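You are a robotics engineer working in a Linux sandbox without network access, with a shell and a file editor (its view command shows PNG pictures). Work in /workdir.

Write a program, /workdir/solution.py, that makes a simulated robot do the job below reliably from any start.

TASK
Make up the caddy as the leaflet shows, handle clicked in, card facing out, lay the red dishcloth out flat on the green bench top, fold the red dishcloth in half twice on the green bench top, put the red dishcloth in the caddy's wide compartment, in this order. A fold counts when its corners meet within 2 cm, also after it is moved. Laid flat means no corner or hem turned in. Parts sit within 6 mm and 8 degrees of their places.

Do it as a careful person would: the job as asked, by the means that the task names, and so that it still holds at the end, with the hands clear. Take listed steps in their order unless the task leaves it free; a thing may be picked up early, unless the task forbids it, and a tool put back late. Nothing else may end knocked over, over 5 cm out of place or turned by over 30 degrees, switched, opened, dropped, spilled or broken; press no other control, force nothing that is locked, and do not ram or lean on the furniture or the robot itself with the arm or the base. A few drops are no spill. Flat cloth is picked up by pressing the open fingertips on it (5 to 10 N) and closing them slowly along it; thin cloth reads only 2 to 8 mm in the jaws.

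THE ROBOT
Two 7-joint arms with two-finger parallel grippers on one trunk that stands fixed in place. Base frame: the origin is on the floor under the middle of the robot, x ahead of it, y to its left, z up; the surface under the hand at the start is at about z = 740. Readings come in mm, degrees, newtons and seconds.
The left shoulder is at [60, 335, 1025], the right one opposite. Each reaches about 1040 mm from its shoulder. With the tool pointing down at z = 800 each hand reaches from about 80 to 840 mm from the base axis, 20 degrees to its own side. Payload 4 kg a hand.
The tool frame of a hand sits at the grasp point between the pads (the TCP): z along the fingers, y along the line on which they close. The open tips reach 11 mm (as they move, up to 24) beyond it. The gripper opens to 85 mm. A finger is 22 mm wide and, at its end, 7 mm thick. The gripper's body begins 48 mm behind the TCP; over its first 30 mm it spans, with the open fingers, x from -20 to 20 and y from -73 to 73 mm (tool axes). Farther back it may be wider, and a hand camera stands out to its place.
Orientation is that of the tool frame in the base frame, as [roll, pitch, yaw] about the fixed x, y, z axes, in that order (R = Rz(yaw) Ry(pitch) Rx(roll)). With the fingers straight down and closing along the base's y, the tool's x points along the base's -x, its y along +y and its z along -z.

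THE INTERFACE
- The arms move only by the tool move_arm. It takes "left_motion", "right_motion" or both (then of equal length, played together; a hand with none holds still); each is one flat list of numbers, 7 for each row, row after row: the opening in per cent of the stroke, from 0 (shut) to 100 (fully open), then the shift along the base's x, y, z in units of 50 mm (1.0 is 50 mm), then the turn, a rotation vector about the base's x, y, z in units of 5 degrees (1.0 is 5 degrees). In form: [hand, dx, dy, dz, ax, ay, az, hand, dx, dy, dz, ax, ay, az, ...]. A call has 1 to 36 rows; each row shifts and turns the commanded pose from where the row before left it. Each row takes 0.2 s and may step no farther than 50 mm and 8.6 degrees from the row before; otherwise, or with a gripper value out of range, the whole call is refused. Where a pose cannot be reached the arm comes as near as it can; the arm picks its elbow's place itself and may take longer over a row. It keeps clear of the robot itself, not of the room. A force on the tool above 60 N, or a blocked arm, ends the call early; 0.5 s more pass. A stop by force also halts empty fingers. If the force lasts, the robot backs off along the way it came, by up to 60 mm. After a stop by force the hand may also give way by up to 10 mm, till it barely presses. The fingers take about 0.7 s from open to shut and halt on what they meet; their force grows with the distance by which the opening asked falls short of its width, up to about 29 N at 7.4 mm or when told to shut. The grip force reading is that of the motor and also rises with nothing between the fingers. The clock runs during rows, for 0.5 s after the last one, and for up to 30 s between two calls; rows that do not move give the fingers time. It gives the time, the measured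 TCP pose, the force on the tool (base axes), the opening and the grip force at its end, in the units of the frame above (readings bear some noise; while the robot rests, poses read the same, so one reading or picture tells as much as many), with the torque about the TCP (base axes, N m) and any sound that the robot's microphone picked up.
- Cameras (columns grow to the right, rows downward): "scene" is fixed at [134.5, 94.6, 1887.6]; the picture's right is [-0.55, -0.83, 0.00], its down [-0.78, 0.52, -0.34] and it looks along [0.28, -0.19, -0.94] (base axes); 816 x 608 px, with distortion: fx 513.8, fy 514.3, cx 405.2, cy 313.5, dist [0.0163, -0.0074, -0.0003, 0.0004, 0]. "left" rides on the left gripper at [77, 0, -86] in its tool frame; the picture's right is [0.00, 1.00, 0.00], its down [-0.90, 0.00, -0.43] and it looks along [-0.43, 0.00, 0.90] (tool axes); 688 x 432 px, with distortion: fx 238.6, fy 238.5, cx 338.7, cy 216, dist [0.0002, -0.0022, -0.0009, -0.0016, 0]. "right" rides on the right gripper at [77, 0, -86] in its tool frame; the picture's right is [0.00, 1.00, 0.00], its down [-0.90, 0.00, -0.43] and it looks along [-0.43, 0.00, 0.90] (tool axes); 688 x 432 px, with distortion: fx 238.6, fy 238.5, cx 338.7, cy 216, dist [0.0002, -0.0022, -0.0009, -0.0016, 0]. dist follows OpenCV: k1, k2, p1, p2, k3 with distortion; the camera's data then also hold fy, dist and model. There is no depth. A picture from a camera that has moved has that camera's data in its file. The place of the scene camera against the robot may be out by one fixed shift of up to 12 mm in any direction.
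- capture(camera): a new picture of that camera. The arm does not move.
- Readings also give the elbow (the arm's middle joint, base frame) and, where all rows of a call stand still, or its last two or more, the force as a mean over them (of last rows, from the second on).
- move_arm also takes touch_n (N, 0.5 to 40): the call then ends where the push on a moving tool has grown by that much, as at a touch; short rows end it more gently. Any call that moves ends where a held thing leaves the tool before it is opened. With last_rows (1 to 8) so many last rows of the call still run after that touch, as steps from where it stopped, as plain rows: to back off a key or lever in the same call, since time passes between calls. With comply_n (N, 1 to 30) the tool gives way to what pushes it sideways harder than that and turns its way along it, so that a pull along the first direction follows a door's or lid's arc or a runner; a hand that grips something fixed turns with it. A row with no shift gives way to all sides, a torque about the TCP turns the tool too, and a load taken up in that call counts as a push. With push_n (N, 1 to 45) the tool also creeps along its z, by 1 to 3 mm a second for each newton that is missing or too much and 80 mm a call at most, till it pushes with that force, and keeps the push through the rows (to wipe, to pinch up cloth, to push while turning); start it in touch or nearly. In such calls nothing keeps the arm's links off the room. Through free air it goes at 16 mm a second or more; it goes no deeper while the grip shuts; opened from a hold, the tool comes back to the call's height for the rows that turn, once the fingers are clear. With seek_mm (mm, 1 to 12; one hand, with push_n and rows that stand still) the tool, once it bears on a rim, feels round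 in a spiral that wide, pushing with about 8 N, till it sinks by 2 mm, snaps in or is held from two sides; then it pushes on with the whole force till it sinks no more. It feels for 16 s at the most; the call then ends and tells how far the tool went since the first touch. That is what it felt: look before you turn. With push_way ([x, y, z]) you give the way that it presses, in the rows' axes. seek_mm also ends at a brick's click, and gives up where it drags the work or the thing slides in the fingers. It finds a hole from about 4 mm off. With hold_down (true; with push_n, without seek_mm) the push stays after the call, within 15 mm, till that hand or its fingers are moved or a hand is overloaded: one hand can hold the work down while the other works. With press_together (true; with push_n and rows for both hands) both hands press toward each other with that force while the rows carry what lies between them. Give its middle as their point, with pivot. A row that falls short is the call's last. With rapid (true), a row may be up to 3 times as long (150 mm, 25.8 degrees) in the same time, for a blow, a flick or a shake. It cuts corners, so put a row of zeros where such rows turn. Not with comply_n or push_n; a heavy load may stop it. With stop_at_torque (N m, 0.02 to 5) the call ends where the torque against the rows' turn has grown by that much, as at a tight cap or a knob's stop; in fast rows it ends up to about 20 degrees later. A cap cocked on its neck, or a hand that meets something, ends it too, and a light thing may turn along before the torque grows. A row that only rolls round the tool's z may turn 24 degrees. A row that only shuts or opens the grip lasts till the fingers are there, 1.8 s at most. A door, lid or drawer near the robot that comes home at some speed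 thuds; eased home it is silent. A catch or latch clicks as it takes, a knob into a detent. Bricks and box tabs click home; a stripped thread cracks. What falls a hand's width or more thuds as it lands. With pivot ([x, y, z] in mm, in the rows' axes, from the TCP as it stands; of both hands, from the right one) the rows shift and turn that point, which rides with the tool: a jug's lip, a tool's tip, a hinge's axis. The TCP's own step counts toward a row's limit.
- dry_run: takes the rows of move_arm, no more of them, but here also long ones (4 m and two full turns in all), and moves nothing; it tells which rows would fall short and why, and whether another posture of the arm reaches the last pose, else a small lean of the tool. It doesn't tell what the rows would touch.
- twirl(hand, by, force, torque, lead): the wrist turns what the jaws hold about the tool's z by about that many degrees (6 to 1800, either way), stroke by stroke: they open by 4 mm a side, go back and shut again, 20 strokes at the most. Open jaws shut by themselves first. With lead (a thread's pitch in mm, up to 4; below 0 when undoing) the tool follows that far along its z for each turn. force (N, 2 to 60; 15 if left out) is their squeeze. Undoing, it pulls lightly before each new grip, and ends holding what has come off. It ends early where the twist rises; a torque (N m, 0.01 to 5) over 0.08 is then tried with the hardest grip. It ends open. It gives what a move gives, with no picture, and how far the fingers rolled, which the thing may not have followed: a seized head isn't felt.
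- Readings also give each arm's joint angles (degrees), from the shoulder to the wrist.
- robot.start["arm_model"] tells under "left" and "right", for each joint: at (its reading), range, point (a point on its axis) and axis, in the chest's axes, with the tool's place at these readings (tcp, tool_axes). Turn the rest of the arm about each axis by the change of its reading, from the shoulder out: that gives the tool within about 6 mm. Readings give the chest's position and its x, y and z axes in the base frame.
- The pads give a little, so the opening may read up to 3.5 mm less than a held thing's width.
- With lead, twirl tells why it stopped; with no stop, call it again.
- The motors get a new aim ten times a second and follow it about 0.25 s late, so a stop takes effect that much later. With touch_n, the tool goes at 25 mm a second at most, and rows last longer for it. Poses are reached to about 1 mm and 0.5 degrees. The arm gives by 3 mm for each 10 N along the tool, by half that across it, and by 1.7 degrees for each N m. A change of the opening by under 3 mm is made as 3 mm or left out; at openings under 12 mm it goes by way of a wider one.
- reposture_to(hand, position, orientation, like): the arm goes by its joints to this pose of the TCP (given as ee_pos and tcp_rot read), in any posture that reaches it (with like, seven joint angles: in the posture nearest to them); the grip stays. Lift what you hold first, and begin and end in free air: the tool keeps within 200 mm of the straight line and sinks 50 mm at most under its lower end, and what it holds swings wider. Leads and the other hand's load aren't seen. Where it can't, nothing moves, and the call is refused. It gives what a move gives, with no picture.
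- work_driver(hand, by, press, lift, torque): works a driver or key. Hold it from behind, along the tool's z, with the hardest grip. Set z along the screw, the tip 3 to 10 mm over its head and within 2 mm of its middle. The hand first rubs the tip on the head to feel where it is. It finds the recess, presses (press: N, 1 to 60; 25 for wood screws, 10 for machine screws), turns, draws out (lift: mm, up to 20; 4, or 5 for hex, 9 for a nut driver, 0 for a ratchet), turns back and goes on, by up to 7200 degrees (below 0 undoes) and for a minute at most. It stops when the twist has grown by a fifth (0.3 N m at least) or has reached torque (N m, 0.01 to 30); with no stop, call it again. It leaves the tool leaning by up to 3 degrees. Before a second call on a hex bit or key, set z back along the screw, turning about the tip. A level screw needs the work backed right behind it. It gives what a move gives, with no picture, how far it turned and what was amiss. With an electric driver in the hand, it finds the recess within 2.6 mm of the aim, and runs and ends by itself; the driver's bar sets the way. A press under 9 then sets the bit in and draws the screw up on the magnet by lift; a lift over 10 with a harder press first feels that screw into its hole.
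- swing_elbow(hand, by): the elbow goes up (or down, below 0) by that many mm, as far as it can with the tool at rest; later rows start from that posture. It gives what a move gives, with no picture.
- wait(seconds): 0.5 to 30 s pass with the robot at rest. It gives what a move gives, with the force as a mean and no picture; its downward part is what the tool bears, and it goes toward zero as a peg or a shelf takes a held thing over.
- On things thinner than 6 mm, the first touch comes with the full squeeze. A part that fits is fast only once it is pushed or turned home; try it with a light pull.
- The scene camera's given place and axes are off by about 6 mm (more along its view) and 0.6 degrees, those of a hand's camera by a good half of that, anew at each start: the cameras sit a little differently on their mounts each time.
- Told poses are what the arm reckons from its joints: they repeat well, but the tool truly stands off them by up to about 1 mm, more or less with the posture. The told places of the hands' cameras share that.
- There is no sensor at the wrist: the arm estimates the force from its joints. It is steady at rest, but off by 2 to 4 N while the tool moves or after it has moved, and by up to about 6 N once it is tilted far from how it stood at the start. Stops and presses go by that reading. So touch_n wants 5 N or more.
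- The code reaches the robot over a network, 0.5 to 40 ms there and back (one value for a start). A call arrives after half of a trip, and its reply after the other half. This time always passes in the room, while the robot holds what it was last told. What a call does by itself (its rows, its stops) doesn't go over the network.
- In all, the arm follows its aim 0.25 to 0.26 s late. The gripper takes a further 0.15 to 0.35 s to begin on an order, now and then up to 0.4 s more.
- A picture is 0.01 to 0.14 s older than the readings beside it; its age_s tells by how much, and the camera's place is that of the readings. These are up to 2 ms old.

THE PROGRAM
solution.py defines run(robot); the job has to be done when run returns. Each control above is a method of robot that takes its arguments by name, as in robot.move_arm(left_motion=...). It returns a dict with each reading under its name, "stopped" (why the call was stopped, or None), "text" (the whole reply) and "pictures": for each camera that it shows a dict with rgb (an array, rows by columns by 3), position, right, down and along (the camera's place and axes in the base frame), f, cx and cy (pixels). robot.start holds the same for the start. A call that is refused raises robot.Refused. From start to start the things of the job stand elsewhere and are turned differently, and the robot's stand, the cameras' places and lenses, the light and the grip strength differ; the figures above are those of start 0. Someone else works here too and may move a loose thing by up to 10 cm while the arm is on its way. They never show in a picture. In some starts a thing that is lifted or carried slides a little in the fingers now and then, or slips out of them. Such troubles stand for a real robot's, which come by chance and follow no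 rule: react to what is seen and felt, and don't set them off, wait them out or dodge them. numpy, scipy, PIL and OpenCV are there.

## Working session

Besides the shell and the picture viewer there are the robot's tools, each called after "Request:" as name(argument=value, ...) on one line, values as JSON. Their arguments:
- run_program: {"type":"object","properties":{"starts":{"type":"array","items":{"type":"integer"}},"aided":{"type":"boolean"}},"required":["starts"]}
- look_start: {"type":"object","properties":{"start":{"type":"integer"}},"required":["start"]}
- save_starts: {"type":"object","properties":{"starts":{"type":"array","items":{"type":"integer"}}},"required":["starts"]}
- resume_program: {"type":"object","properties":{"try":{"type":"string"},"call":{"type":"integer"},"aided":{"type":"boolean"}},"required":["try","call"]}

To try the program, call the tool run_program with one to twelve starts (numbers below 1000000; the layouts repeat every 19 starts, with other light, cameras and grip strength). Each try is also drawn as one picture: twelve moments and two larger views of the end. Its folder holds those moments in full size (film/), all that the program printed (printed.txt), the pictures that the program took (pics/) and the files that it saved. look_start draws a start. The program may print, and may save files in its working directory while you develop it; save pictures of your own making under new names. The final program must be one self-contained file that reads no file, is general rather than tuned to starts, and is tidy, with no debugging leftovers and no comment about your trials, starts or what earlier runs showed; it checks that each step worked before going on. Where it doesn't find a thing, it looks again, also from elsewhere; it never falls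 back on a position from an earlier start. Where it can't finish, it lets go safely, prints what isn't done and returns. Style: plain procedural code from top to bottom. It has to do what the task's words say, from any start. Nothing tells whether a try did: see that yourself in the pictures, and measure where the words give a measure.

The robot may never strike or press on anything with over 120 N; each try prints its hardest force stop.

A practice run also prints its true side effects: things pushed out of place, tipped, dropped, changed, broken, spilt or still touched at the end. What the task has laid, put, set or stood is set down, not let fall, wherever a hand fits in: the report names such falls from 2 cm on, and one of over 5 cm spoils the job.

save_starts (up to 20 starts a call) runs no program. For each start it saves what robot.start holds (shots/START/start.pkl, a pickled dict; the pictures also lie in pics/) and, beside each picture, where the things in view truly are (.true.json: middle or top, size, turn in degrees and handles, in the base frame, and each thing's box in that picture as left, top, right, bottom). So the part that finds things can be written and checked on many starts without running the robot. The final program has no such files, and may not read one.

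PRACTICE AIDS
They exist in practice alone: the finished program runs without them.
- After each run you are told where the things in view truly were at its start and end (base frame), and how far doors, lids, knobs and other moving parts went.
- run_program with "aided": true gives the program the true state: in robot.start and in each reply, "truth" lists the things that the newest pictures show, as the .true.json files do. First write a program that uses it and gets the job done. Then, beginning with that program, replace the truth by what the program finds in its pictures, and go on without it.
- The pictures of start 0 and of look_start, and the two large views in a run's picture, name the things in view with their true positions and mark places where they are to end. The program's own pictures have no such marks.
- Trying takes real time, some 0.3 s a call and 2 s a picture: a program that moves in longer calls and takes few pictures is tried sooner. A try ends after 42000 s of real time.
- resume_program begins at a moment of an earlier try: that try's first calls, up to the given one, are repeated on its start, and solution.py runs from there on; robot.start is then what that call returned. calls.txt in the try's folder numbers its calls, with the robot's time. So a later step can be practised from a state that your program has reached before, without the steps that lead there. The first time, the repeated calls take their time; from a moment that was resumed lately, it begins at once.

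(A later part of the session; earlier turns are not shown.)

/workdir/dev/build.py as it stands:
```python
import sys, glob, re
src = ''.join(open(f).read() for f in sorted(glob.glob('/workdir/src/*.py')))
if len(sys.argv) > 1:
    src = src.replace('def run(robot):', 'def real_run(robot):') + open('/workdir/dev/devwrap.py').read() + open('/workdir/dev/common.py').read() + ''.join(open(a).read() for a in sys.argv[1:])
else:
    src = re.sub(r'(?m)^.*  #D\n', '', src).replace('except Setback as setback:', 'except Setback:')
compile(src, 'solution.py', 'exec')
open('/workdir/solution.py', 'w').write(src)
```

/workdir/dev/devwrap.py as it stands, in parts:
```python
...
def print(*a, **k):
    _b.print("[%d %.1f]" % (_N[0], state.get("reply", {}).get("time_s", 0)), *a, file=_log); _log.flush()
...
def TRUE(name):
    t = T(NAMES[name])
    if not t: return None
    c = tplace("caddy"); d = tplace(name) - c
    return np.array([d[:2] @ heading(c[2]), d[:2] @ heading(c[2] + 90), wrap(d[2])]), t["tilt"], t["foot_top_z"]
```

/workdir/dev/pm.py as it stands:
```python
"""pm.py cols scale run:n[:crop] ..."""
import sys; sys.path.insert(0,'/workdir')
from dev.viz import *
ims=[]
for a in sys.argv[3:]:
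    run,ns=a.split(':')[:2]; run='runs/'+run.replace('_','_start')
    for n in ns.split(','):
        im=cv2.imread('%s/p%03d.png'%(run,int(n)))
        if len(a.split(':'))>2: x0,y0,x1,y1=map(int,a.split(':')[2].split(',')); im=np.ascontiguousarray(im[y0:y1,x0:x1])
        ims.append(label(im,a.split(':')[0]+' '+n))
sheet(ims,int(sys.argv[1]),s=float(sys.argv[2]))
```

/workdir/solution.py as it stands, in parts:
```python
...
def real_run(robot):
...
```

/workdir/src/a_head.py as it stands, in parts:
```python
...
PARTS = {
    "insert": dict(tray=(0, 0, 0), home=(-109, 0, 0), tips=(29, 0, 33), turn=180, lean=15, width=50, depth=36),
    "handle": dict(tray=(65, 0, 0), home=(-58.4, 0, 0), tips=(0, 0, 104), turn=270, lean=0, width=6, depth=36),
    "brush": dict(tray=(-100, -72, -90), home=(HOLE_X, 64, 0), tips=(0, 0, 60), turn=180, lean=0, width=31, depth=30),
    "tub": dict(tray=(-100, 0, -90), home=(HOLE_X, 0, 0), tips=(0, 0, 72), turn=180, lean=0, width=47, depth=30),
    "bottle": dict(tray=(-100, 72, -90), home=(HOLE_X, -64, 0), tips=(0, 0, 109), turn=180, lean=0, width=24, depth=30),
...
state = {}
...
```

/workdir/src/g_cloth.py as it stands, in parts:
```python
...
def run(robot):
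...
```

```bash
cd /workdir; cut -c1-210 runs/037_start10/log.txt | sed 's/array//g'
```

```text
[2 202.0]    see: area 1.03 whole ['0:2/f6', '3:21/f28', '1:2/f7', '2:1/f4'] open 0.98
[2 202.0] flat? [289.6 292.1 415.3] 36 13.040503184154659
[2 202.0]       cloth 280,145,1 279,-148,3 572,-153,5 549,96,1 d [293, 293, 250, 273, 417, 363] open 0.98
[2 202.0] hem [(([ 294.3, -107. ]), True), (([ 557.9, -113.5]), True)] len 260 worth 385 [1. 0.]
[8 213.4] pinch [('left', ([ 559.6, -114.3,  765.5,  177.8,    0.1,   -0. ]), 2.8), ('right', ([ 294.5, -106.2,  765.7,  180.5,   -0.1,   -0. ]), 2.8)]
[8 213.4]       cloth 283,130,1 281,-135,5 574,-140,7 538,77,2 d [265, 293, 220, 260, 397, 333] open 0.88
[9 214.3]    lifted [2.8, 2.8]
[11 220.5] hangs [(([ 237.6,  131.3, 1020.9,  270.1,  -14.8,   -0.2]), 2.8), (([ 237.2, -131.5, 1020.1,  270.1,  -14.7,   -0.3]), 2.8)]
[11 220.5]       cloth 198,-149,20 236,-145,226 238,150,230 233,126,43 d [209, 295, 188, 278, 367, 327] open 0.16
[12 225.5] laid [(([542.5, 130.9, 766.8, 270.1,  -0.2,  -0.2]), 2.8), (([ 543.3, -130.6,  767.5,  270.2,   -0.4,    0.2]), 2.8)]
[12 225.5]       cloth 315,-153,1 573,-145,2 570,149,2 313,140,1 d [258, 294, 257, 293, 395, 385] open 0.9
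[19 242.1]    see: area 1.04 whole ['2:1/f6', '3:1/f8', '1:1/f4', '0:3/f6'] open 0.99
[19 242.1] flat? [289.  289.3 291.8 292.6 408.5 413.7] 36 4.431780298422048
[19 242.1]       cloth 326,-148,1 619,-146,3 621,148,3 328,144,1 d [293, 294, 293, 292, 417, 410] open 0.99
[19 242.1] FLAT
[19 242.1]       cloth 326,-148,1 619,-146,3 621,148,3 328,144,1 d [293, 294, 293, 292, 417, 410] open 0.99
[25 254.2] pinch [('left', ([475.4, 128. , 765.7, 269.9,   0.1,  -0.2]), 2.8), ('right', ([ 475.7, -129.6,  765.6,   89.8,   -0. ,    0. ]), 2.4)]
[25 254.2]       cloth 346,-151,1 604,-148,3 607,149,3 346,143,1 d [258, 297, 261, 294, 397, 388] open 0.88
[26 255.8]    lifted [2.8, 2.4]
[28 259.3] hangs [(([237.8, 129.3, 911.7, 269.9,   0.4,  -0.2]), 2.8), (([ 237.7, -129. ,  911.3,   90.2,   -0. ,   -0. ]), 2.4)]
[28 259.3]       cloth 232,-148,13 238,-144,16 246,148,14 239,142,19 d [7, 292, 10, 290, 296, 286] open 0.11
[29 262.6] laid [(([470.7, 128.9, 772.5, 270.2, -10.3,   0.3]), 2.8), (([ 470.7, -128.9,  773.2,   90.1,   -9.9,   -0.3]), 2.4)]
[29 262.6]       cloth 334,-150,2 337,-147,1 339,149,1 334,143,1 d [4, 296, 7, 293, 299, 290] open 0.5
[34 273.5]    see: area 0.53 whole ['2:141/f5', '2:5/f7', '1:145/f5', '0:1/f4'] open 0.51
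[34 273.5] FOLDED [153.3 304.5] 1.064090368608799
[34 273.5]       cloth 335,-150,2 337,-147,1 339,149,1 335,144,1 d [3, 296, 6, 294, 299, 291] open 0.51
[40 286.7] pinch [('left', ([468.7,  -1. , 767.3, 180.7, -11.1,  -0.2]), 4.3), ('right', ([356.6,  -1.7, 767.1, 180.8,  10.9,   0.7]), 4.8)]
[40 286.7]       cloth 338,-121,2 340,-118,1 336,109,1 333,101,2 d [3, 227, 8, 222, 230, 219] open 0.4
[41 288.4]    lifted [4.1, 4.3]
[43 294.1] hangs [(([238.6, 116.4, 899.8, 269.9,  -0. , -11.1]), 4.1), (([237.9,   4. , 900.4, 269.7,   0.4,  11. ]), 4.3)]
[43 294.1]       cloth 233,-12,20 231,-6,17 230,-9,12 227,-6,20 d [7, 5, 9, 8, 9, 5] open 0.08
[44 297.8] laid [(([460.7, 115.6, 774.2, 270.2, -10. , -11.2]), 4.1), (([459.8,   5.2, 775.9, 270.3, -10.4,  11.3]), 4.1)]
[44 297.8]       cloth 348,-16,1 348,-12,2 334,-16,1 339,-17,6 d [4, 14, 7, 10, 14, 11] open 0.23
[49 309.1]    see: area 0.27 whole ['1:143/f5', '1:191/f9', '2:1/f3', '0:134/f4'] open 0.25
[49 309.1] FOLDED [154.5 155.7] 1.0988347205707492
[49 309.1]       cloth 349,-15,1 348,-11,2 335,-16,1 339,-16,5 d [4, 13, 5, 10, 14, 10] open 0.25
[52 316.5] spot caddy [ 433.4 -403.3   -0.1] 1.00 [-1.6  1.  -0.1]
[55 324.4] caddy grip 72.0 [ 0.1 -0.3 -2.3 -0.2  0.2  0.3]
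[63 341.8] spot caddy [ 433.3 -220.5 -179.9] 0.97 [-1.7  0.8  0.1]
[66 348.3]    see: area 0.27 whole ['1:144/f3', '1:192/f9', '2:1/f5', '0:134/f4'] open 0.25
[66 348.3] FOLDED [154.5 154.6] 1.0967419738406659
[66 348.3]       cloth 349,-15,1 348,-11,2 335,-16,1 339,-16,5 d [4, 13, 5, 10, 14, 10] open 0.25
[72 360.5] pinch [('left', ([462.7, 108.7, 768.7, 268.8,  -7.8,  -4.8]), 7.1), ('right', ([459.7,   0.1, 768.1,  88.8,  -7.7,   5.4]), 4.1)]
[72 360.5]       cloth 351,-18,1 350,-14,2 341,-23,3 346,-22,5 d [4, 12, 5, 7, 11, 9] open 0.23
[73 361.4]    lifted [4.1, 4.1]
[75 365.8] hangs [(([244.1,  54.1, 924.4, 270.2,  -0.4,  -5. ]), 4.1), (([243.3, -54.4, 925.3,  90.2,  -0.1,   4.9]), 4.1)]
[75 365.8]       cloth 266,-67,41 263,-63,43 265,-73,42 256,-63,55 d [5, 10, 18, 17, 6, 13] open 0.08
[76 370.7] laid [(([ 413.9, -166.3,  780.1,  270.2,    0.1,   -5.5]), 4.3), (([ 413.6, -275. ,  778. ,   89.6,    0.2,    5. ]), 4.1)]
[76 370.7]       cloth 299,-285,5 300,-282,6 296,-297,5 298,-294,7 d [3, 15, 4, 9, 12, 12] open 0.23
[81 382.8]    see: area 0.28 whole ['1:191/f8', '1:135/f10', '2:5/f3', '0:139/f5'] open 0.26
[81 382.8] FOLDED [155. 163.] 1.1152913198573127
[81 382.8]       cloth 300,-287,5 300,-284,7 296,-298,5 298,-295,7 d [3, 14, 4, 8, 11, 11] open 0.26
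[81 382.8] DONE
[81 382.8]       cloth 300,-287,5 300,-284,7 296,-298,5 298,-295,7 d [3, 14, 4, 8, 11, 11] open 0.26
```

```bash
cd /workdir
python dev/pm.py 3 0.7 037_10:19,34,49,81
```

```text
(no output)
```

View /workdir/pics/a.png

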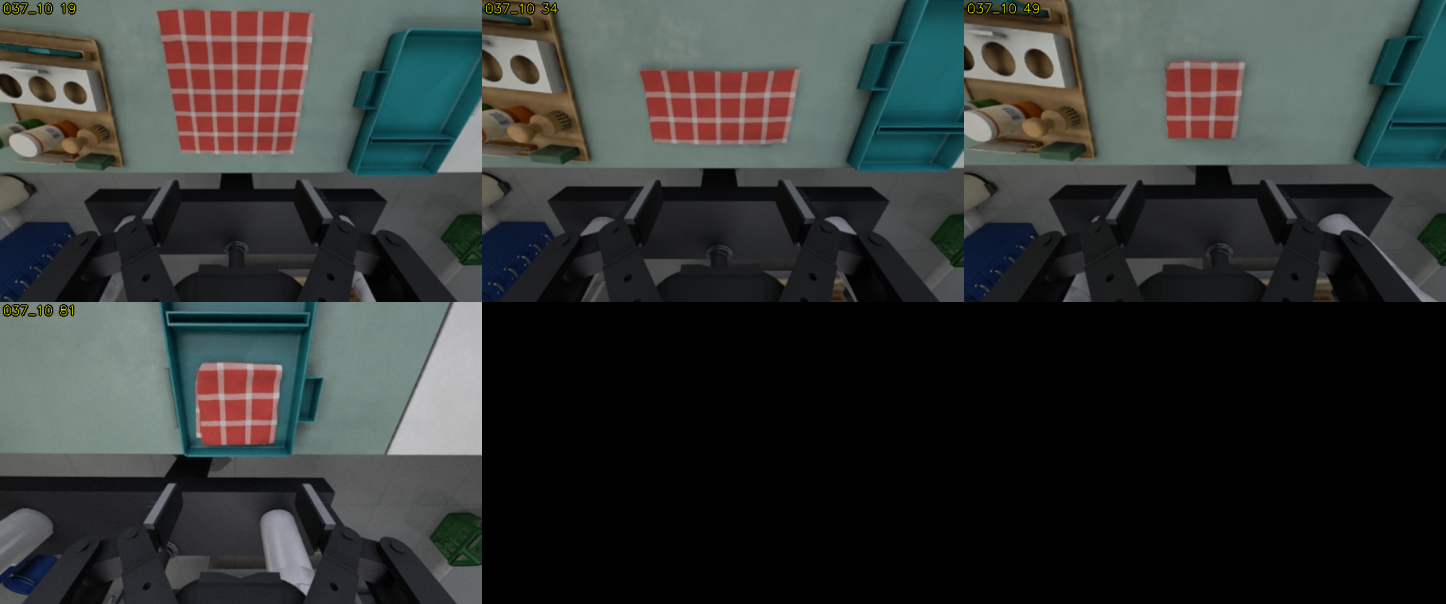

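```bash
cd /workdir; cat > dev/e29.py <<'E'
def dev_main(robot):
    global fold_and_stow_cloth
    inner = fold_and_stow_cloth
    def fold_and_stow_cloth():
        print("STATE", {k: state[k] for k in ("front", "middle", "tray edge", "caddy", "mount", "tray", "right end")})
        print("PARTS", {n: TRUE(n) for n in PARTS})
        inner()
    real_run(robot)
    print("PARTS", {n: TRUE(n) for n in PARTS})
ROUNDS = 10
E
python dev/build.py dev/e29.py
```

```text
(no output)
```

Request:
run_program(starts=[19,20,21,22,23,24,25,26,27,28,29,30], aided=true)

```text
start 19: the program ran to its end; ended at 39 s after 16 calls; force stops 0; side effects: none; picture: runs/038_start19/film.png
truly, at the start (base frame, mm): teal caddy middle [429.0, -233.0, 760.0], turned -129.0 degrees; white caddy insert middle [436.0, 285.0, 771.0], turned -4.0 degrees; dish gel bottle middle [341.0, 364.0, 810.0], turned -94.0 degrees; scouring powder tub middle [336.0, 293.0, 796.0], turned -94.0 degrees; pot brush middle [330.0, 221.0, 790.0], turned -94.0 degrees; combo price card middle [273.0, 348.0, 773.0], turned -94.0 degrees; green scouring pad middle [263.0, 236.0, 771.0], turned -94.0 degrees; teal caddy handle middle [500.0, 280.0, 811.0], turned -4.0 degrees; red dishcloth middle [490.0, -12.0, 760.0], its own corners [[465.0, 60.0, 741.0], [405.0, -28.0, 786.0], [488.0, -119.0, 772.0], [592.0, 7.0, 741.0]], 28% lying open; green bench top top [620.0, -35.0, 740.0], turned 90.0 degrees; caddy's wide compartment top [389.0, -265.0, 744.0], turned -129.0 degrees; caddy parts tray middle [386.0, 289.0, 755.0], turned -94.0 degrees; yellow t-shirt middle [748.0, 359.0, 772.0], its own corners (two of the hem, then the upper outer ends) [[669.0, 355.0, 741.0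], [741.0, 363.0, 741.0], [797.0, 261.0, 741.0], [693.0, 436.0, 741.0]], the middle of its top edge [832.0, 336.0, 745.0], 20% lying open; caddy leaflet middle [772.0, -89.0, 873.0], turned -80.0 degrees
truly, at the end (base frame, mm): teal caddy middle [429.0, -233.0, 760.0], turned -129.0 degrees; white caddy insert middle [436.0, 285.0, 771.0], turned -4.0 degrees; dish gel bottle middle [341.0, 364.0, 810.0], turned -94.0 degrees; scouring powder tub middle [336.0, 293.0, 796.0], turned -94.0 degrees; pot brush middle [330.0, 221.0, 790.0], turned -94.0 degrees; combo price card middle [273.0, 348.0, 773.0], turned -94.0 degrees; green scouring pad middle [263.0, 236.0, 771.0], turned -94.0 degrees; teal caddy handle middle [500.0, 280.0, 811.0], turned -4.0 degrees; red dishcloth middle [490.0, -12.0, 760.0], its own corners [[465.0, 60.0, 741.0], [405.0, -28.0, 786.0], [488.0, -119.0, 772.0], [592.0, 7.0, 741.0]], 28% lying open; green bench top top [620.0, -35.0, 740.0], turned 90.0 degrees; caddy's wide compartment top [389.0, -265.0, 744.0], turned -129.0 degrees; caddy parts tray middle [386.0, 289.0, 755.0], turned -94.0 degrees; yellow t-shirt middle [748.0, 359.0, 772.0], its own corners (two of the hem, then the upper outer ends) [[669.0, 355.0, 741.0], [741.0, 363.0, 741.0], [797.0, 261.0, 741.0], [693.0, 436.0, 741.0]], the middle of its top edge [832.0, 336.0, 745.0], 20% lying open

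start 20: the program ran to its end; ended at 264 s after 165 calls; force stops 0; side effects: none; picture: runs/038_start20/film.png
truly, at the start (base frame, mm): teal caddy middle [415.0, -329.0, 760.0], turned -100.0 degrees; white caddy insert middle [430.0, 270.0, 771.0], turned 0.0 degrees; dish gel bottle middle [329.0, 342.0, 810.0], turned -90.0 degrees; scouring powder tub middle [330.0, 270.0, 796.0], turned -90.0 degrees; pot brush middle [330.0, 198.0, 790.0], turned -90.0 degrees; combo price card middle [262.0, 320.0, 773.0], turned -90.0 degrees; green scouring pad middle [262.0, 208.0, 771.0], turned -90.0 degrees; teal caddy handle middle [495.0, 271.0, 811.0], turned 0.0 degrees; red dishcloth middle [467.0, 36.0, 757.0], its own corners [[432.0, 108.0, 742.0], [371.0, -2.0, 750.0], [437.0, -30.0, 765.0], [591.0, 84.0, 741.0]], 32% lying open; green bench top top [620.0, -35.0, 740.0], turned 90.0 degrees; caddy's wide compartment top [395.0, -377.0, 744.0], turned -100.0 degrees; caddy parts tray middle [380.0, 270.0, 755.0], turned -90.0 degrees; caddy leaflet middle [739.0, -46.0, 873.0], turned -105.0 degrees
truly, at the end (base frame, mm): teal caddy middle [383.0, -218.0, 760.0], turned -90.0 degrees; white caddy insert middle [373.0, -109.0, 769.0], turned -91.0 degrees; scouring powder tub middle [373.0, -103.0, 794.0], turned -91.0 degrees; pot brush middle [436.0, -105.0, 788.0], turned -91.0 degrees; combo price card middle [262.0, 319.0, 773.0], turned -90.0 degrees; green scouring pad middle [262.0, 208.0, 771.0], turned -90.0 degrees; teal caddy handle middle [371.0, -160.0, 809.0], turned -90.0 degrees; red dishcloth middle [467.0, 36.0, 757.0], its own corners [[432.0, 108.0, 742.0], [371.0, -2.0, 750.0], [437.0, -30.0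, 765.0], [591.0, 84.0, 741.0]], 32% lying open; green bench top top [620.0, -35.0, 740.0], turned 90.0 degrees; caddy's wide compartment top [371.0, -268.0, 744.0], turned -90.0 degrees; caddy parts tray middle [380.0, 270.0, 755.0], turned -90.0 degrees; yellow t-shirt middle [748.0, 360.0, 772.0], its own corners (two of the hem, then the upper outer ends) [[669.0, 355.0, 741.0], [741.0, 363.0, 741.0], [797.0, 261.0, 741.0], [693.0, 437.0, 741.0]], the middle of its top edge [832.0, 337.0, 745.0], 20% lying open

start 21: the program ran to its end; ended at 858 s after 456 calls; force stops 0; side effects: none; picture: runs/038_start21/film.png
truly, at the start (base frame, mm): teal caddy middle [476.0, -231.0, 760.0], turned 64.0 degrees; white caddy insert middle [504.0, 369.0, 771.0], turned -7.0 degrees; dish gel bottle middle [414.0, 452.0, 810.0], turned -97.0 degrees; scouring powder tub middle [405.0, 381.0, 796.0], turned -97.0 degrees; pot brush middle [396.0, 309.0, 790.0], turned -97.0 degrees; combo price card middle [344.0, 439.0, 773.0], turned -97.0 degrees; green scouring pad middle [330.0, 327.0, 771.0], turned -97.0 degrees; teal caddy handle middle [569.0, 361.0, 811.0], turned -7.0 degrees; red dishcloth middle [535.0, 90.0, 758.0], its own corners [[517.0, 162.0, 742.0], [449.0, 34.0, 742.0], [506.0, 12.0, 761.0], [630.0, 117.0, 741.0]], 27% lying open; green bench top top [670.0, 65.0, 740.0], turned 90.0 degrees; caddy's wide compartment top [509.0, -191.0, 744.0], turned 64.0 degrees; caddy parts tray middle [455.0, 375.0, 755.0], turned -97.0 degrees; caddy leaflet middle [844.0, 75.0, 873.0], turned -96.0 degrees
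truly, at the end (base frame, mm): teal caddy middle [438.0, -235.0, 760.0], turned -180.0 degrees; white caddy insert middle [546.0, -222.0, 769.0], turned -180.0 degrees; dish gel bottle middle [552.0, -158.0, 808.0], turned -179.0 degrees; scouring powder tub middle [552.0, -223.0, 794.0], turned -179.0 degrees; pot brush middle [554.0, -287.0, 788.0], turned -180.0 degrees; combo price card middle [386.0, -114.0, 779.0], turned -180.0 degrees; green scouring pad middle [389.0, -343.0, 777.0], turned -180.0 degrees; teal caddy handle middle [496.0, -223.0, 809.0], turned -180.0 degrees; red dishcloth middle [414.0, 51.0, 744.0], its own corners [[356.0, -23.0, 741.0], [353.0, -19.0, 743.0], [328.0, -9.0, 741.0], [345.0, -13.0, 742.0]], 28% lying open; green bench top top [670.0, 65.0, 740.0], turned 90.0 degrees; caddy's wide compartment top [388.0, -224.0, 744.0], turned -180.0 degrees; caddy parts tray middle [455.0, 375.0, 755.0], turned -97.0 degrees; yellow t-shirt middle [798.0, 460.0, 772.0], its own corners (two of the hem, then the upper outer ends) [[719.0, 455.0, 741.0], [791.0, 463.0, 741.0], [847.0, 361.0, 741.0], [743.0, 537.0, 741.0]], the middle of its top edge [882.0, 437.0, 745.0], 20% lying open

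start 22: the program ran to its end; ended at 372 s after 207 calls; force stops 0; side effects: none; picture: runs/038_start22/film.png
truly, at the start (base frame, mm): teal caddy middle [438.0, -163.0, 760.0], turned 178.0 degrees; white caddy insert middle [450.0, 404.0, 771.0], turned 3.0 degrees; dish gel bottle middle [347.0, 471.0, 810.0], turned -87.0 degrees; scouring powder tub middle [351.0, 399.0, 796.0], turned -87.0 degrees; pot brush middle [354.0, 327.0, 790.0], turned -87.0 degrees; combo price card middle [281.0, 446.0, 773.0], turned -87.0 degrees; green scouring pad middle [286.0, 334.0, 771.0], turned -87.0 degrees; teal caddy handle middle [515.0, 408.0, 811.0], turned 3.0 degrees; red dishcloth middle [417.0, 52.0, 758.0], its own corners [[378.0, 103.0, 741.0], [349.0, -29.0, 742.0], [440.0, -38.0, 787.0], [492.0, 121.0, 741.0]], 34% lying open; green bench top top [620.0, 65.0, 740.0], turned 90.0 degrees; caddy's wide compartment top [388.0, -150.0, 744.0], turned 178.0 degrees; caddy parts tray middle [400.0, 402.0, 755.0], turned -87.0 degrees; caddy leaflet middle [773.0, 38.0, 873.0], turned -102.0 degrees
truly, at the end (base frame, mm): teal caddy middle [373.0, -216.0, 760.0], turned 0.0 degrees; white caddy insert middle [264.0, -225.0, 769.0], turned 0.0 degrees; dish gel bottle middle [257.0, -288.0, 808.0], turned 1.0 degrees; scouring powder tub middle [257.0, -227.0, 794.0], turned -8.0 degrees; pot brush middle [257.0, -162.0, 788.0], turned -5.0 degrees; combo price card middle [423.0, -336.0, 779.0], turned 0.0 degrees; green scouring pad middle [288.0, 334.0, 771.0], turned -87.0 degrees; teal caddy handle middle [315.0, -228.0, 809.0], turned 0.0 degrees; red dishcloth middle [417.0, 51.0, 758.0], its own corners [[378.0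, 103.0, 741.0], [349.0, -29.0, 742.0], [431.0, -74.0, 741.0], [492.0, 121.0, 741.0]], 35% lying open; green bench top top [620.0, 65.0, 740.0], turned 90.0 degrees; caddy's wide compartment top [423.0, -228.0, 744.0], turned 0.0 degrees; caddy parts tray middle [404.0, 402.0, 755.0], turned -87.0 degrees; yellow t-shirt middle [748.0, 460.0, 772.0], its own corners (two of the hem, then the upper outer ends) [[669.0, 455.0, 741.0], [741.0, 463.0, 741.0], [797.0, 361.0, 741.0], [693.0, 537.0, 741.0]], the middle of its top edge [832.0, 437.0, 745.0], 20% lying open

start 23: the program ran to its end; ended at 1638 s after 782 calls; force stops 0; side effects: none; picture: runs/038_start23/film.png
truly, at the start (base frame, mm): teal caddy middle [465.0, -222.0, 760.0], turned -50.0 degrees; white caddy insert middle [455.0, 387.0, 771.0], turned 3.0 degrees; dish gel bottle middle [351.0, 453.0, 810.0], turned -87.0 degrees; scouring powder tub middle [356.0, 381.0, 796.0], turned -87.0 degrees; pot brush middle [360.0, 309.0, 790.0], turned -87.0 degrees; combo price card middle [285.0, 427.0, 773.0], turned -87.0 degrees; green scouring pad middle [291.0, 315.0, 771.0], turned -87.0 degrees; teal caddy handle middle [520.0, 391.0, 811.0], turned 3.0 degrees; red dishcloth middle [423.0, 44.0, 757.0], its own corners [[382.0, 91.0, 741.0], [358.0, -45.0, 747.0], [457.0, -66.0, 771.0], [514.0, 124.0, 741.0]], 34% lying open; green bench top top [620.0, 65.0, 740.0], turned 90.0 degrees; caddy's wide compartment top [488.0, -268.0, 744.0], turned -50.0 degrees; caddy parts tray middle [405.0, 384.0, 755.0], turned -87.0 degrees; caddy leaflet middle [815.0, 34.0, 873.0], turned -100.0 degrees
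truly, at the end (base frame, mm): teal caddy middle [384.0, -393.0, 760.0], turned 0.0 degrees; white caddy insert middle [275.0, -407.0, 769.0], turned 0.0 degrees; dish gel bottle middle [268.0, -470.0, 808.0], turned 0.0 degrees; scouring powder tub middle [270.0, -406.0, 794.0], turned 1.0 degrees; pot brush middle [268.0, -343.0, 788.0], turned 2.0 degrees; combo price card middle [435.0, -513.0, 779.0], turned 0.0 degrees; green scouring pad middle [433.0, -284.0, 777.0], turned 0.0 degrees; teal caddy handle middle [327.0, -404.0, 809.0], turned 0.0 degrees; red dishcloth middle [432.0, -24.0, 742.0], its own corners [[302.0, -178.0, 751.0], [565.0, -140.0, 760.0], [568.0, 129.0, 741.0], [277.0, 108.0, 741.0]], 96% lying open; green bench top top [620.0, 65.0, 740.0], turned 90.0 degrees; caddy's wide compartment top [435.0, -404.0, 744.0], turned 0.0 degrees; caddy parts tray middle [406.0, 384.0, 755.0], turned -87.0 degrees; yellow t-shirt middle [748.0, 459.0, 772.0], its own corners (two of the hem, then the upper outer ends) [[669.0, 455.0, 741.0], [741.0, 463.0, 741.0], [797.0, 361.0, 741.0], [693.0, 536.0, 741.0]], the middle of its top edge [832.0, 436.0, 745.0], 20% lying open; trial toilet cleaner bottle middle [595.0, -844.0, 815.0], turned -70.0 degrees

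start 24: the program ran to its end; ended at 1883 s after 889 calls; force stops 0; side effects: none; picture: runs/038_start24/film.png
truly, at the start (base frame, mm): teal caddy middle [413.0, -153.0, 760.0], turned 89.0 degrees; white caddy insert middle [446.0, 411.0, 771.0], turned 11.0 degrees; dish gel bottle middle [334.0, 462.0, 810.0], turned -79.0 degrees; scouring powder tub middle [347.0, 392.0, 796.0], turned -79.0 degrees; pot brush middle [361.0, 321.0, 790.0], turned -79.0 degrees; combo price card middle [272.0, 428.0, 773.0], turned -79.0 degrees; green scouring pad middle [293.0, 318.0, 771.0], turned -79.0 degrees; teal caddy handle middle [509.0, 423.0, 811.0], turned 11.0 degrees; red dishcloth middle [446.0, 72.0, 761.0], its own corners [[406.0, 126.0, 741.0], [374.0, 4.0, 766.0], [418.0, -4.0, 782.0], [532.0, 109.0, 741.0]], 28% lying open; green bench top top [620.0, 65.0, 740.0], turned 90.0 degrees; caddy's wide compartment top [426.0, -103.0, 744.0], turned 89.0 degrees; caddy leaflet middle [743.0, 17.0, 873.0], turned -107.0 degrees; caddy parts tray middle [396.0, 401.0, 755.0], turned -79.0 degrees
truly, at the end (base frame, mm): teal caddy middle [386.0, -393.0, 760.0], turned 0.0 degrees; white caddy insert middle [278.0, -402.0, 769.0], turned -1.0 degrees; dish gel bottle middle [272.0, -464.0, 808.0], turned -1.0 degrees; scouring powder tub middle [272.0, -402.0, 794.0], turned -1.0 degrees; pot brush middle [275.0, -339.0, 788.0], turned -1.0 degrees; combo price card middle [435.0, -515.0, 779.0], turned 0.0 degrees; green scouring pad middle [436.0, -286.0, 777.0], turned 0.0 degrees; teal caddy handle middle [328.0, -404.0, 809.0], turned -1.0 degrees; red dishcloth middle [427.0, -2.0, 742.0], its own corners [[286.0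, -152.0, 749.0], [297.0, 137.0, 741.0], [572.0, 145.0, 741.0], [573.0, -144.0, 748.0]], 98% lying open; green bench top top [620.0, 65.0, 740.0], turned 90.0 degrees; caddy's wide compartment top [436.0, -405.0, 744.0], turned 0.0 degrees; caddy parts tray middle [397.0, 401.0, 755.0], turned -79.0 degrees; yellow t-shirt middle [748.0, 460.0, 772.0], its own corners (two of the hem, then the upper outer ends) [[669.0, 455.0, 741.0], [741.0, 463.0, 741.0], [797.0, 361.0, 741.0], [693.0, 537.0, 741.0]], the middle of its top edge [832.0, 437.0, 745.0], 20% lying open

start 25: the program ran to its end; ended at 353 s after 196 calls; force stops 0; side effects: none; picture: runs/038_start25/film.png
truly, at the start (base frame, mm): teal caddy middle [437.0, -378.0, 760.0], turned -128.0 degrees; white caddy insert middle [452.0, 388.0, 771.0], turned -4.0 degrees; dish gel bottle middle [357.0, 467.0, 810.0], turned -94.0 degrees; scouring powder tub middle [352.0, 395.0, 796.0], turned -94.0 degrees; pot brush middle [347.0, 323.0, 790.0], turned -94.0 degrees; combo price card middle [289.0, 450.0, 773.0], turned -94.0 degrees; green scouring pad middle [280.0, 338.0, 771.0], turned -94.0 degrees; teal caddy handle middle [517.0, 383.0, 811.0], turned -4.0 degrees; red dishcloth middle [434.0, 63.0, 759.0], its own corners [[385.0, 143.0, 741.0], [371.0, 28.0, 756.0], [403.0, -5.0, 752.0], [533.0, 85.0, 741.0]], 27% lying open; green bench top top [620.0, 65.0, 740.0], turned 90.0 degrees; caddy's wide compartment top [397.0, -410.0, 744.0], turned -128.0 degrees; caddy leaflet middle [694.0, 124.0, 873.0], turned -89.0 degrees; caddy parts tray middle [402.0, 391.0, 755.0], turned -94.0 degrees; yellow t-shirt middle [748.0, 460.0, 772.0], its own corners (two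 of the hem, then the upper outer ends) [[669.0, 455.0, 741.0], [741.0, 463.0, 741.0], [797.0, 361.0, 741.0], [693.0, 537.0, 741.0]], the middle of its top edge [832.0, 437.0, 745.0], 20% lying open
truly, at the end (base frame, mm): teal caddy middle [379.0, -201.0, 760.0], turned -90.0 degrees; white caddy insert middle [369.0, -93.0, 769.0], turned -90.0 degrees; dish gel bottle middle [305.0, -85.0, 808.0], turned -90.0 degrees; scouring powder tub middle [370.0, -87.0, 794.0], turned -98.0 degrees; pot brush middle [432.0, -86.0, 788.0], turned -96.0 degrees; combo price card middle [366.0, -233.0, 744.0], turned -44.0 degrees; green scouring pad middle [281.0, 338.0, 771.0], turned -94.0 degrees; teal caddy handle middle [368.0, -143.0, 809.0], turned -90.0 degrees; red dishcloth middle [434.0, 63.0, 759.0], its own corners [[385.0, 143.0, 741.0], [371.0, 28.0, 756.0], [403.0, -5.0, 752.0], [533.0, 85.0, 741.0]], 27% lying open; green bench top top [620.0, 65.0, 740.0], turned 90.0 degrees; caddy's wide compartment top [368.0, -251.0, 744.0], turned -90.0 degrees; caddy parts tray middle [404.0, 391.0, 755.0], turned -94.0 degrees; yellow t-shirt middle [748.0, 460.0, 772.0], its own corners (two of the hem, then the upper outer ends) [[669.0, 455.0, 741.0], [741.0, 463.0, 741.0], [797.0, 361.0, 741.0], [693.0, 537.0, 741.0]], the middle of its top edge [832.0, 437.0, 745.0], 20% lying open

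start 26: the program ran to its end; ended at 2123 s after 1020 calls; force stops 1, the hardest at 63 N; side effects: none; picture: runs/038_start26/film.png
truly, at the start (base frame, mm): teal caddy middle [451.0, -239.0, 760.0], turned -149.0 degrees; white caddy insert middle [462.0, 368.0, 771.0], turned -5.0 degrees; dish gel bottle middle [369.0, 449.0, 810.0], turned -95.0 degrees; scouring powder tub middle [362.0, 378.0, 796.0], turned -95.0 degrees; pot brush middle [356.0, 306.0, 790.0], turned -95.0 degrees; combo price card middle [300.0, 434.0, 773.0], turned -95.0 degrees; green scouring pad middle [289.0, 322.0, 771.0], turned -95.0 degrees; teal caddy handle middle [527.0, 362.0, 811.0], turned -5.0 degrees; red dishcloth middle [494.0, 119.0, 759.0], its own corners [[474.0, 167.0, 741.0], [429.0, 39.0, 742.0], [464.0, 19.0, 769.0], [597.0, 169.0, 741.0]], 31% lying open; green bench top top [620.0, 65.0, 740.0], turned 90.0 degrees; caddy's wide compartment top [402.0, -255.0, 744.0], turned -149.0 degrees; caddy parts tray middle [412.0, 373.0, 755.0], turned -95.0 degrees; caddy leaflet middle [816.0, 27.0, 873.0], turned -95.0 degrees
truly, at the end (base frame, mm): teal caddy middle [386.0, -393.0, 760.0], turned -1.0 degrees; white caddy insert middle [275.0, -400.0, 769.0], turned -1.0 degrees; dish gel bottle middle [266.0, -462.0, 808.0], turned -4.0 degrees; scouring powder tub middle [267.0, -398.0, 794.0], turned -4.0 degrees; pot brush middle [269.0, -335.0, 788.0], turned -3.0 degrees; combo price card middle [433.0, -514.0, 779.0], turned -1.0 degrees; green scouring pad middle [436.0, -285.0, 777.0], turned 0.0 degrees; teal caddy handle middle [327.0, -403.0, 809.0], turned -1.0 degrees; red dishcloth middle [465.0, -1.0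, 755.0], its own corners [[529.0, 78.0, 741.0], [465.0, 52.0, 741.0], [483.0, 71.0, 741.0], [488.0, 64.0, 741.0]], 20% lying open; green bench top top [620.0, 65.0, 740.0], turned 90.0 degrees; caddy's wide compartment top [435.0, -404.0, 744.0], turned -1.0 degrees; caddy parts tray middle [412.0, 373.0, 755.0], turned -95.0 degrees; yellow t-shirt middle [748.0, 460.0, 772.0], its own corners (two of the hem, then the upper outer ends) [[669.0, 455.0, 741.0], [741.0, 463.0, 741.0], [797.0, 361.0, 741.0], [693.0, 537.0, 741.0]], the middle of its top edge [832.0, 437.0, 745.0], 20% lying open

start 27: the program ran to its end; ended at 156 s after 88 calls; force stops 0; side effects: none; picture: runs/038_start27/film.png
truly, at the start (base frame, mm): teal caddy middle [556.0, -203.0, 760.0], turned -19.0 degrees; white caddy insert middle [537.0, 458.0, 771.0], turned 3.0 degrees; dish gel bottle middle [434.0, 524.0, 810.0], turned -87.0 degrees; scouring powder tub middle [437.0, 452.0, 796.0], turned -87.0 degrees; pot brush middle [441.0, 381.0, 790.0], turned -87.0 degrees; combo price card middle [368.0, 499.0, 773.0], turned -87.0 degrees; green scouring pad middle [373.0, 387.0, 771.0], turned -87.0 degrees; teal caddy handle middle [602.0, 461.0, 811.0], turned 3.0 degrees; red dishcloth middle [555.0, 116.0, 757.0], its own corners [[515.0, 171.0, 741.0], [501.0, 42.0, 747.0], [553.0, 1.0, 741.0], [657.0, 165.0, 741.0]], 31% lying open; green bench top top [720.0, 115.0, 740.0], turned 90.0 degrees; caddy's wide compartment top [600.0, -230.0, 744.0], turned -19.0 degrees; caddy parts tray middle [487.0, 455.0, 755.0], turned -87.0 degrees
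truly, at the end (base frame, mm): teal caddy middle [483.0, -179.0, 760.0], turned -90.0 degrees; white caddy insert middle [428.0, -176.0, 776.0], turned 0.0 degrees; dish gel bottle middle [434.0, 524.0, 810.0], turned -87.0 degrees; scouring powder tub middle [437.0, 452.0, 796.0], turned -87.0 degrees; pot brush middle [441.0, 381.0, 790.0], turned -87.0 degrees; combo price card middle [368.0, 499.0, 773.0], turned -87.0 degrees; green scouring pad middle [373.0, 387.0, 771.0], turned -87.0 degrees; teal caddy handle middle [602.0, 461.0, 811.0], turned 3.0 degrees; red dishcloth middle [555.0, 116.0, 757.0], its own corners [[515.0, 171.0, 741.0], [501.0, 42.0, 747.0], [553.0, 1.0, 741.0], [657.0, 165.0, 741.0]], 31% lying open; green bench top top [720.0, 115.0, 740.0], turned 90.0 degrees; caddy's wide compartment top [471.0, -229.0, 744.0], turned -90.0 degrees; caddy parts tray middle [487.0, 455.0, 755.0], turned -87.0 degrees

start 28: the program ran to its end; ended at 318 s after 175 calls; force stops 0; side effects: none; picture: runs/038_start28/film.png
truly, at the start (base frame, mm): teal caddy middle [441.0, -133.0, 760.0], turned -13.0 degrees; white caddy insert middle [451.0, 359.0, 771.0], turned -5.0 degrees; dish gel bottle middle [359.0, 440.0, 810.0], turned -95.0 degrees; scouring powder tub middle [352.0, 369.0, 796.0], turned -95.0 degrees; pot brush middle [345.0, 297.0, 790.0], turned -95.0 degrees; combo price card middle [290.0, 425.0, 773.0], turned -95.0 degrees; green scouring pad middle [278.0, 313.0, 771.0], turned -95.0 degrees; teal caddy handle middle [516.0, 353.0, 811.0], turned -5.0 degrees; red dishcloth middle [466.0, 57.0, 762.0], its own corners [[437.0, 105.0, 741.0], [397.0, -25.0, 750.0], [448.0, -49.0, 786.0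], [559.0, 117.0, 741.0]], 30% lying open; green bench top top [620.0, 65.0, 740.0], turned 90.0 degrees; caddy's wide compartment top [487.0, -156.0, 744.0], turned -13.0 degrees; caddy parts tray middle [401.0, 364.0, 755.0], turned -95.0 degrees; caddy leaflet middle [800.0, 75.0, 873.0], turned -103.0 degrees
truly, at the end (base frame, mm): teal caddy middle [370.0, -214.0, 760.0], turned -1.0 degrees; white caddy insert middle [259.0, -222.0, 769.0], turned -1.0 degrees; dish gel bottle middle [250.0, -285.0, 808.0], turned -2.0 degrees; scouring powder tub middle [253.0, -222.0, 794.0], turned -5.0 degrees; pot brush middle [256.0, -159.0, 788.0], turned -2.0 degrees; combo price card middle [418.0, -334.0, 779.0], turned -1.0 degrees; teal caddy handle middle [312.0, -225.0, 809.0], turned 0.0 degrees; red dishcloth middle [467.0, 56.0, 758.0], its own corners [[437.0, 105.0, 741.0], [398.0, -24.0, 755.0], [446.0, -55.0, 741.0], [560.0, 117.0, 741.0]], 32% lying open; green bench top top [620.0, 65.0, 740.0], turned 90.0 degrees; caddy's wide compartment top [420.0, -226.0, 744.0], turned -1.0 degrees; caddy parts tray middle [403.0, 364.0, 755.0], turned -96.0 degrees; yellow t-shirt middle [748.0, 460.0, 772.0], its own corners (two of the hem, then the upper outer ends) [[669.0, 455.0, 741.0], [741.0, 463.0, 741.0], [797.0, 361.0, 741.0], [693.0, 537.0, 741.0]], the middle of its top edge [832.0, 437.0, 745.0], 20% lying open

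start 29: the program ran to its end; ended at 722 s after 367 calls; force stops 0; side effects: none; picture: runs/038_start29/film.png
truly, at the start (base frame, mm): teal caddy middle [525.0, -181.0, 760.0], turned -88.0 degrees; white caddy insert middle [492.0, 391.0, 771.0], turned -6.0 degrees; dish gel bottle middle [401.0, 473.0, 810.0], turned -96.0 degrees; scouring powder tub middle [393.0, 401.0, 796.0], turned -96.0 degrees; pot brush middle [385.0, 330.0, 790.0], turned -96.0 degrees; combo price card middle [331.0, 458.0, 773.0], turned -96.0 degrees; green scouring pad middle [319.0, 347.0, 771.0], turned -96.0 degrees; teal caddy handle middle [557.0, 384.0, 811.0], turned -6.0 degrees; red dishcloth middle [491.0, 35.0, 760.0], its own corners [[448.0, 84.0, 741.0], [418.0, -28.0, 769.0], [491.0, -79.0, 772.0], [585.0, 82.0, 741.0]], 30% lying open; green bench top top [670.0, 65.0, 740.0], turned 90.0 degrees; caddy's wide compartment top [515.0, -232.0, 744.0], turned -88.0 degrees; caddy parts tray middle [443.0, 396.0, 755.0], turned -96.0 degrees
truly, at the end (base frame, mm): teal caddy middle [439.0, -233.0, 760.0], turned 180.0 degrees; white caddy insert middle [546.0, -220.0, 769.0], turned 180.0 degrees; dish gel bottle middle [554.0, -158.0, 808.0], turned 180.0 degrees; scouring powder tub middle [552.0, -220.0, 794.0], turned 180.0 degrees; pot brush middle [553.0, -285.0, 788.0], turned -179.0 degrees; combo price card middle [388.0, -112.0, 779.0], turned 180.0 degrees; green scouring pad middle [390.0, -344.0, 777.0], turned -180.0 degrees; teal caddy handle middle [497.0, -222.0, 809.0], turned 180.0 degrees; red dishcloth middle [373.0, -224.0, 748.0], its own corners [[318.0, -304.0, 745.0], [316.0, -301.0, 747.0], [299.0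, -292.0, 748.0], [301.0, -289.0, 750.0]], 28% lying open; green bench top top [670.0, 65.0, 740.0], turned 90.0 degrees; caddy's wide compartment top [389.0, -222.0, 744.0], turned 180.0 degrees; caddy parts tray middle [444.0, 396.0, 755.0], turned -96.0 degrees; yellow t-shirt middle [798.0, 460.0, 772.0], its own corners (two of the hem, then the upper outer ends) [[719.0, 455.0, 741.0], [791.0, 463.0, 741.0], [847.0, 361.0, 741.0], [743.0, 537.0, 741.0]], the middle of its top edge [882.0, 437.0, 745.0], 20% lying open

start 30: the program ran to its end; ended at 1524 s after 723 calls; force stops 0; side effects: none; picture: runs/038_start30/film.png
truly, at the start (base frame, mm): teal caddy middle [415.0, -249.0, 760.0], turned 99.0 degrees; white caddy insert middle [442.0, 445.0, 771.0], turned -4.0 degrees; dish gel bottle middle [348.0, 524.0, 810.0], turned -94.0 degrees; scouring powder tub middle [342.0, 452.0, 796.0], turned -94.0 degrees; pot brush middle [337.0, 380.0, 790.0], turned -94.0 degrees; combo price card middle [279.0, 507.0, 773.0], turned -94.0 degrees; green scouring pad middle [270.0, 395.0, 771.0], turned -94.0 degrees; teal caddy handle middle [507.0, 441.0, 811.0], turned -4.0 degrees; red dishcloth middle [465.0, 91.0, 758.0], its own corners [[431.0, 136.0, 741.0], [393.0, 15.0, 742.0], [457.0, 11.0, 785.0], [554.0, 151.0, 741.0]], 30% lying open; green bench top top [620.0, 115.0, 740.0], turned 90.0 degrees; caddy's wide compartment top [419.0, -198.0, 744.0], turned 99.0 degrees; caddy leaflet middle [706.0, 162.0, 873.0], turned -95.0 degrees; caddy parts tray middle [392.0, 449.0, 755.0], turned -94.0 degrees
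truly, at the end (base frame, mm): teal caddy middle [386.0, -343.0, 760.0], turned 0.0 degrees; white caddy insert middle [277.0, -355.0, 769.0], turned 1.0 degrees; dish gel bottle middle [270.0, -420.0, 808.0], turned 4.0 degrees; scouring powder tub middle [270.0, -355.0, 794.0], turned 6.0 degrees; pot brush middle [271.0, -292.0, 788.0], turned 1.0 degrees; combo price card middle [438.0, -464.0, 779.0], turned 0.0 degrees; green scouring pad middle [435.0, -236.0, 777.0], turned 0.0 degrees; teal caddy handle middle [328.0, -355.0, 809.0], turned 0.0 degrees; red dishcloth middle [403.0, -2.0, 743.0], its own corners [[336.0, -151.0, 743.0], [338.0, -149.0, 741.0], [337.0, 149.0, 741.0], [343.0, 138.0, 754.0]], 51% lying open; green bench top top [620.0, 115.0, 740.0], turned 90.0 degrees; caddy's wide compartment top [436.0, -355.0, 744.0], turned 0.0 degrees; caddy parts tray middle [393.0, 449.0, 755.0], turned -94.0 degrees; trial disinfectant bottle middle [510.0, -805.0, 806.0], turned 40.0 degrees; trial toilet cleaner bottle middle [595.0, -794.0, 815.0], turned -70.0 degrees; yellow t-shirt middle [748.0, 510.0, 772.0], its own corners (two of the hem, then the upper outer ends) [[669.0, 505.0, 741.0], [741.0, 513.0, 741.0], [797.0, 411.0, 741.0], [693.0, 587.0, 741.0]], the middle of its top edge [832.0, 487.0, 745.0], 20% lying open; trial floor cleaner bottle middle [685.0, -800.0, 813.0], turned 70.0 degrees
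```

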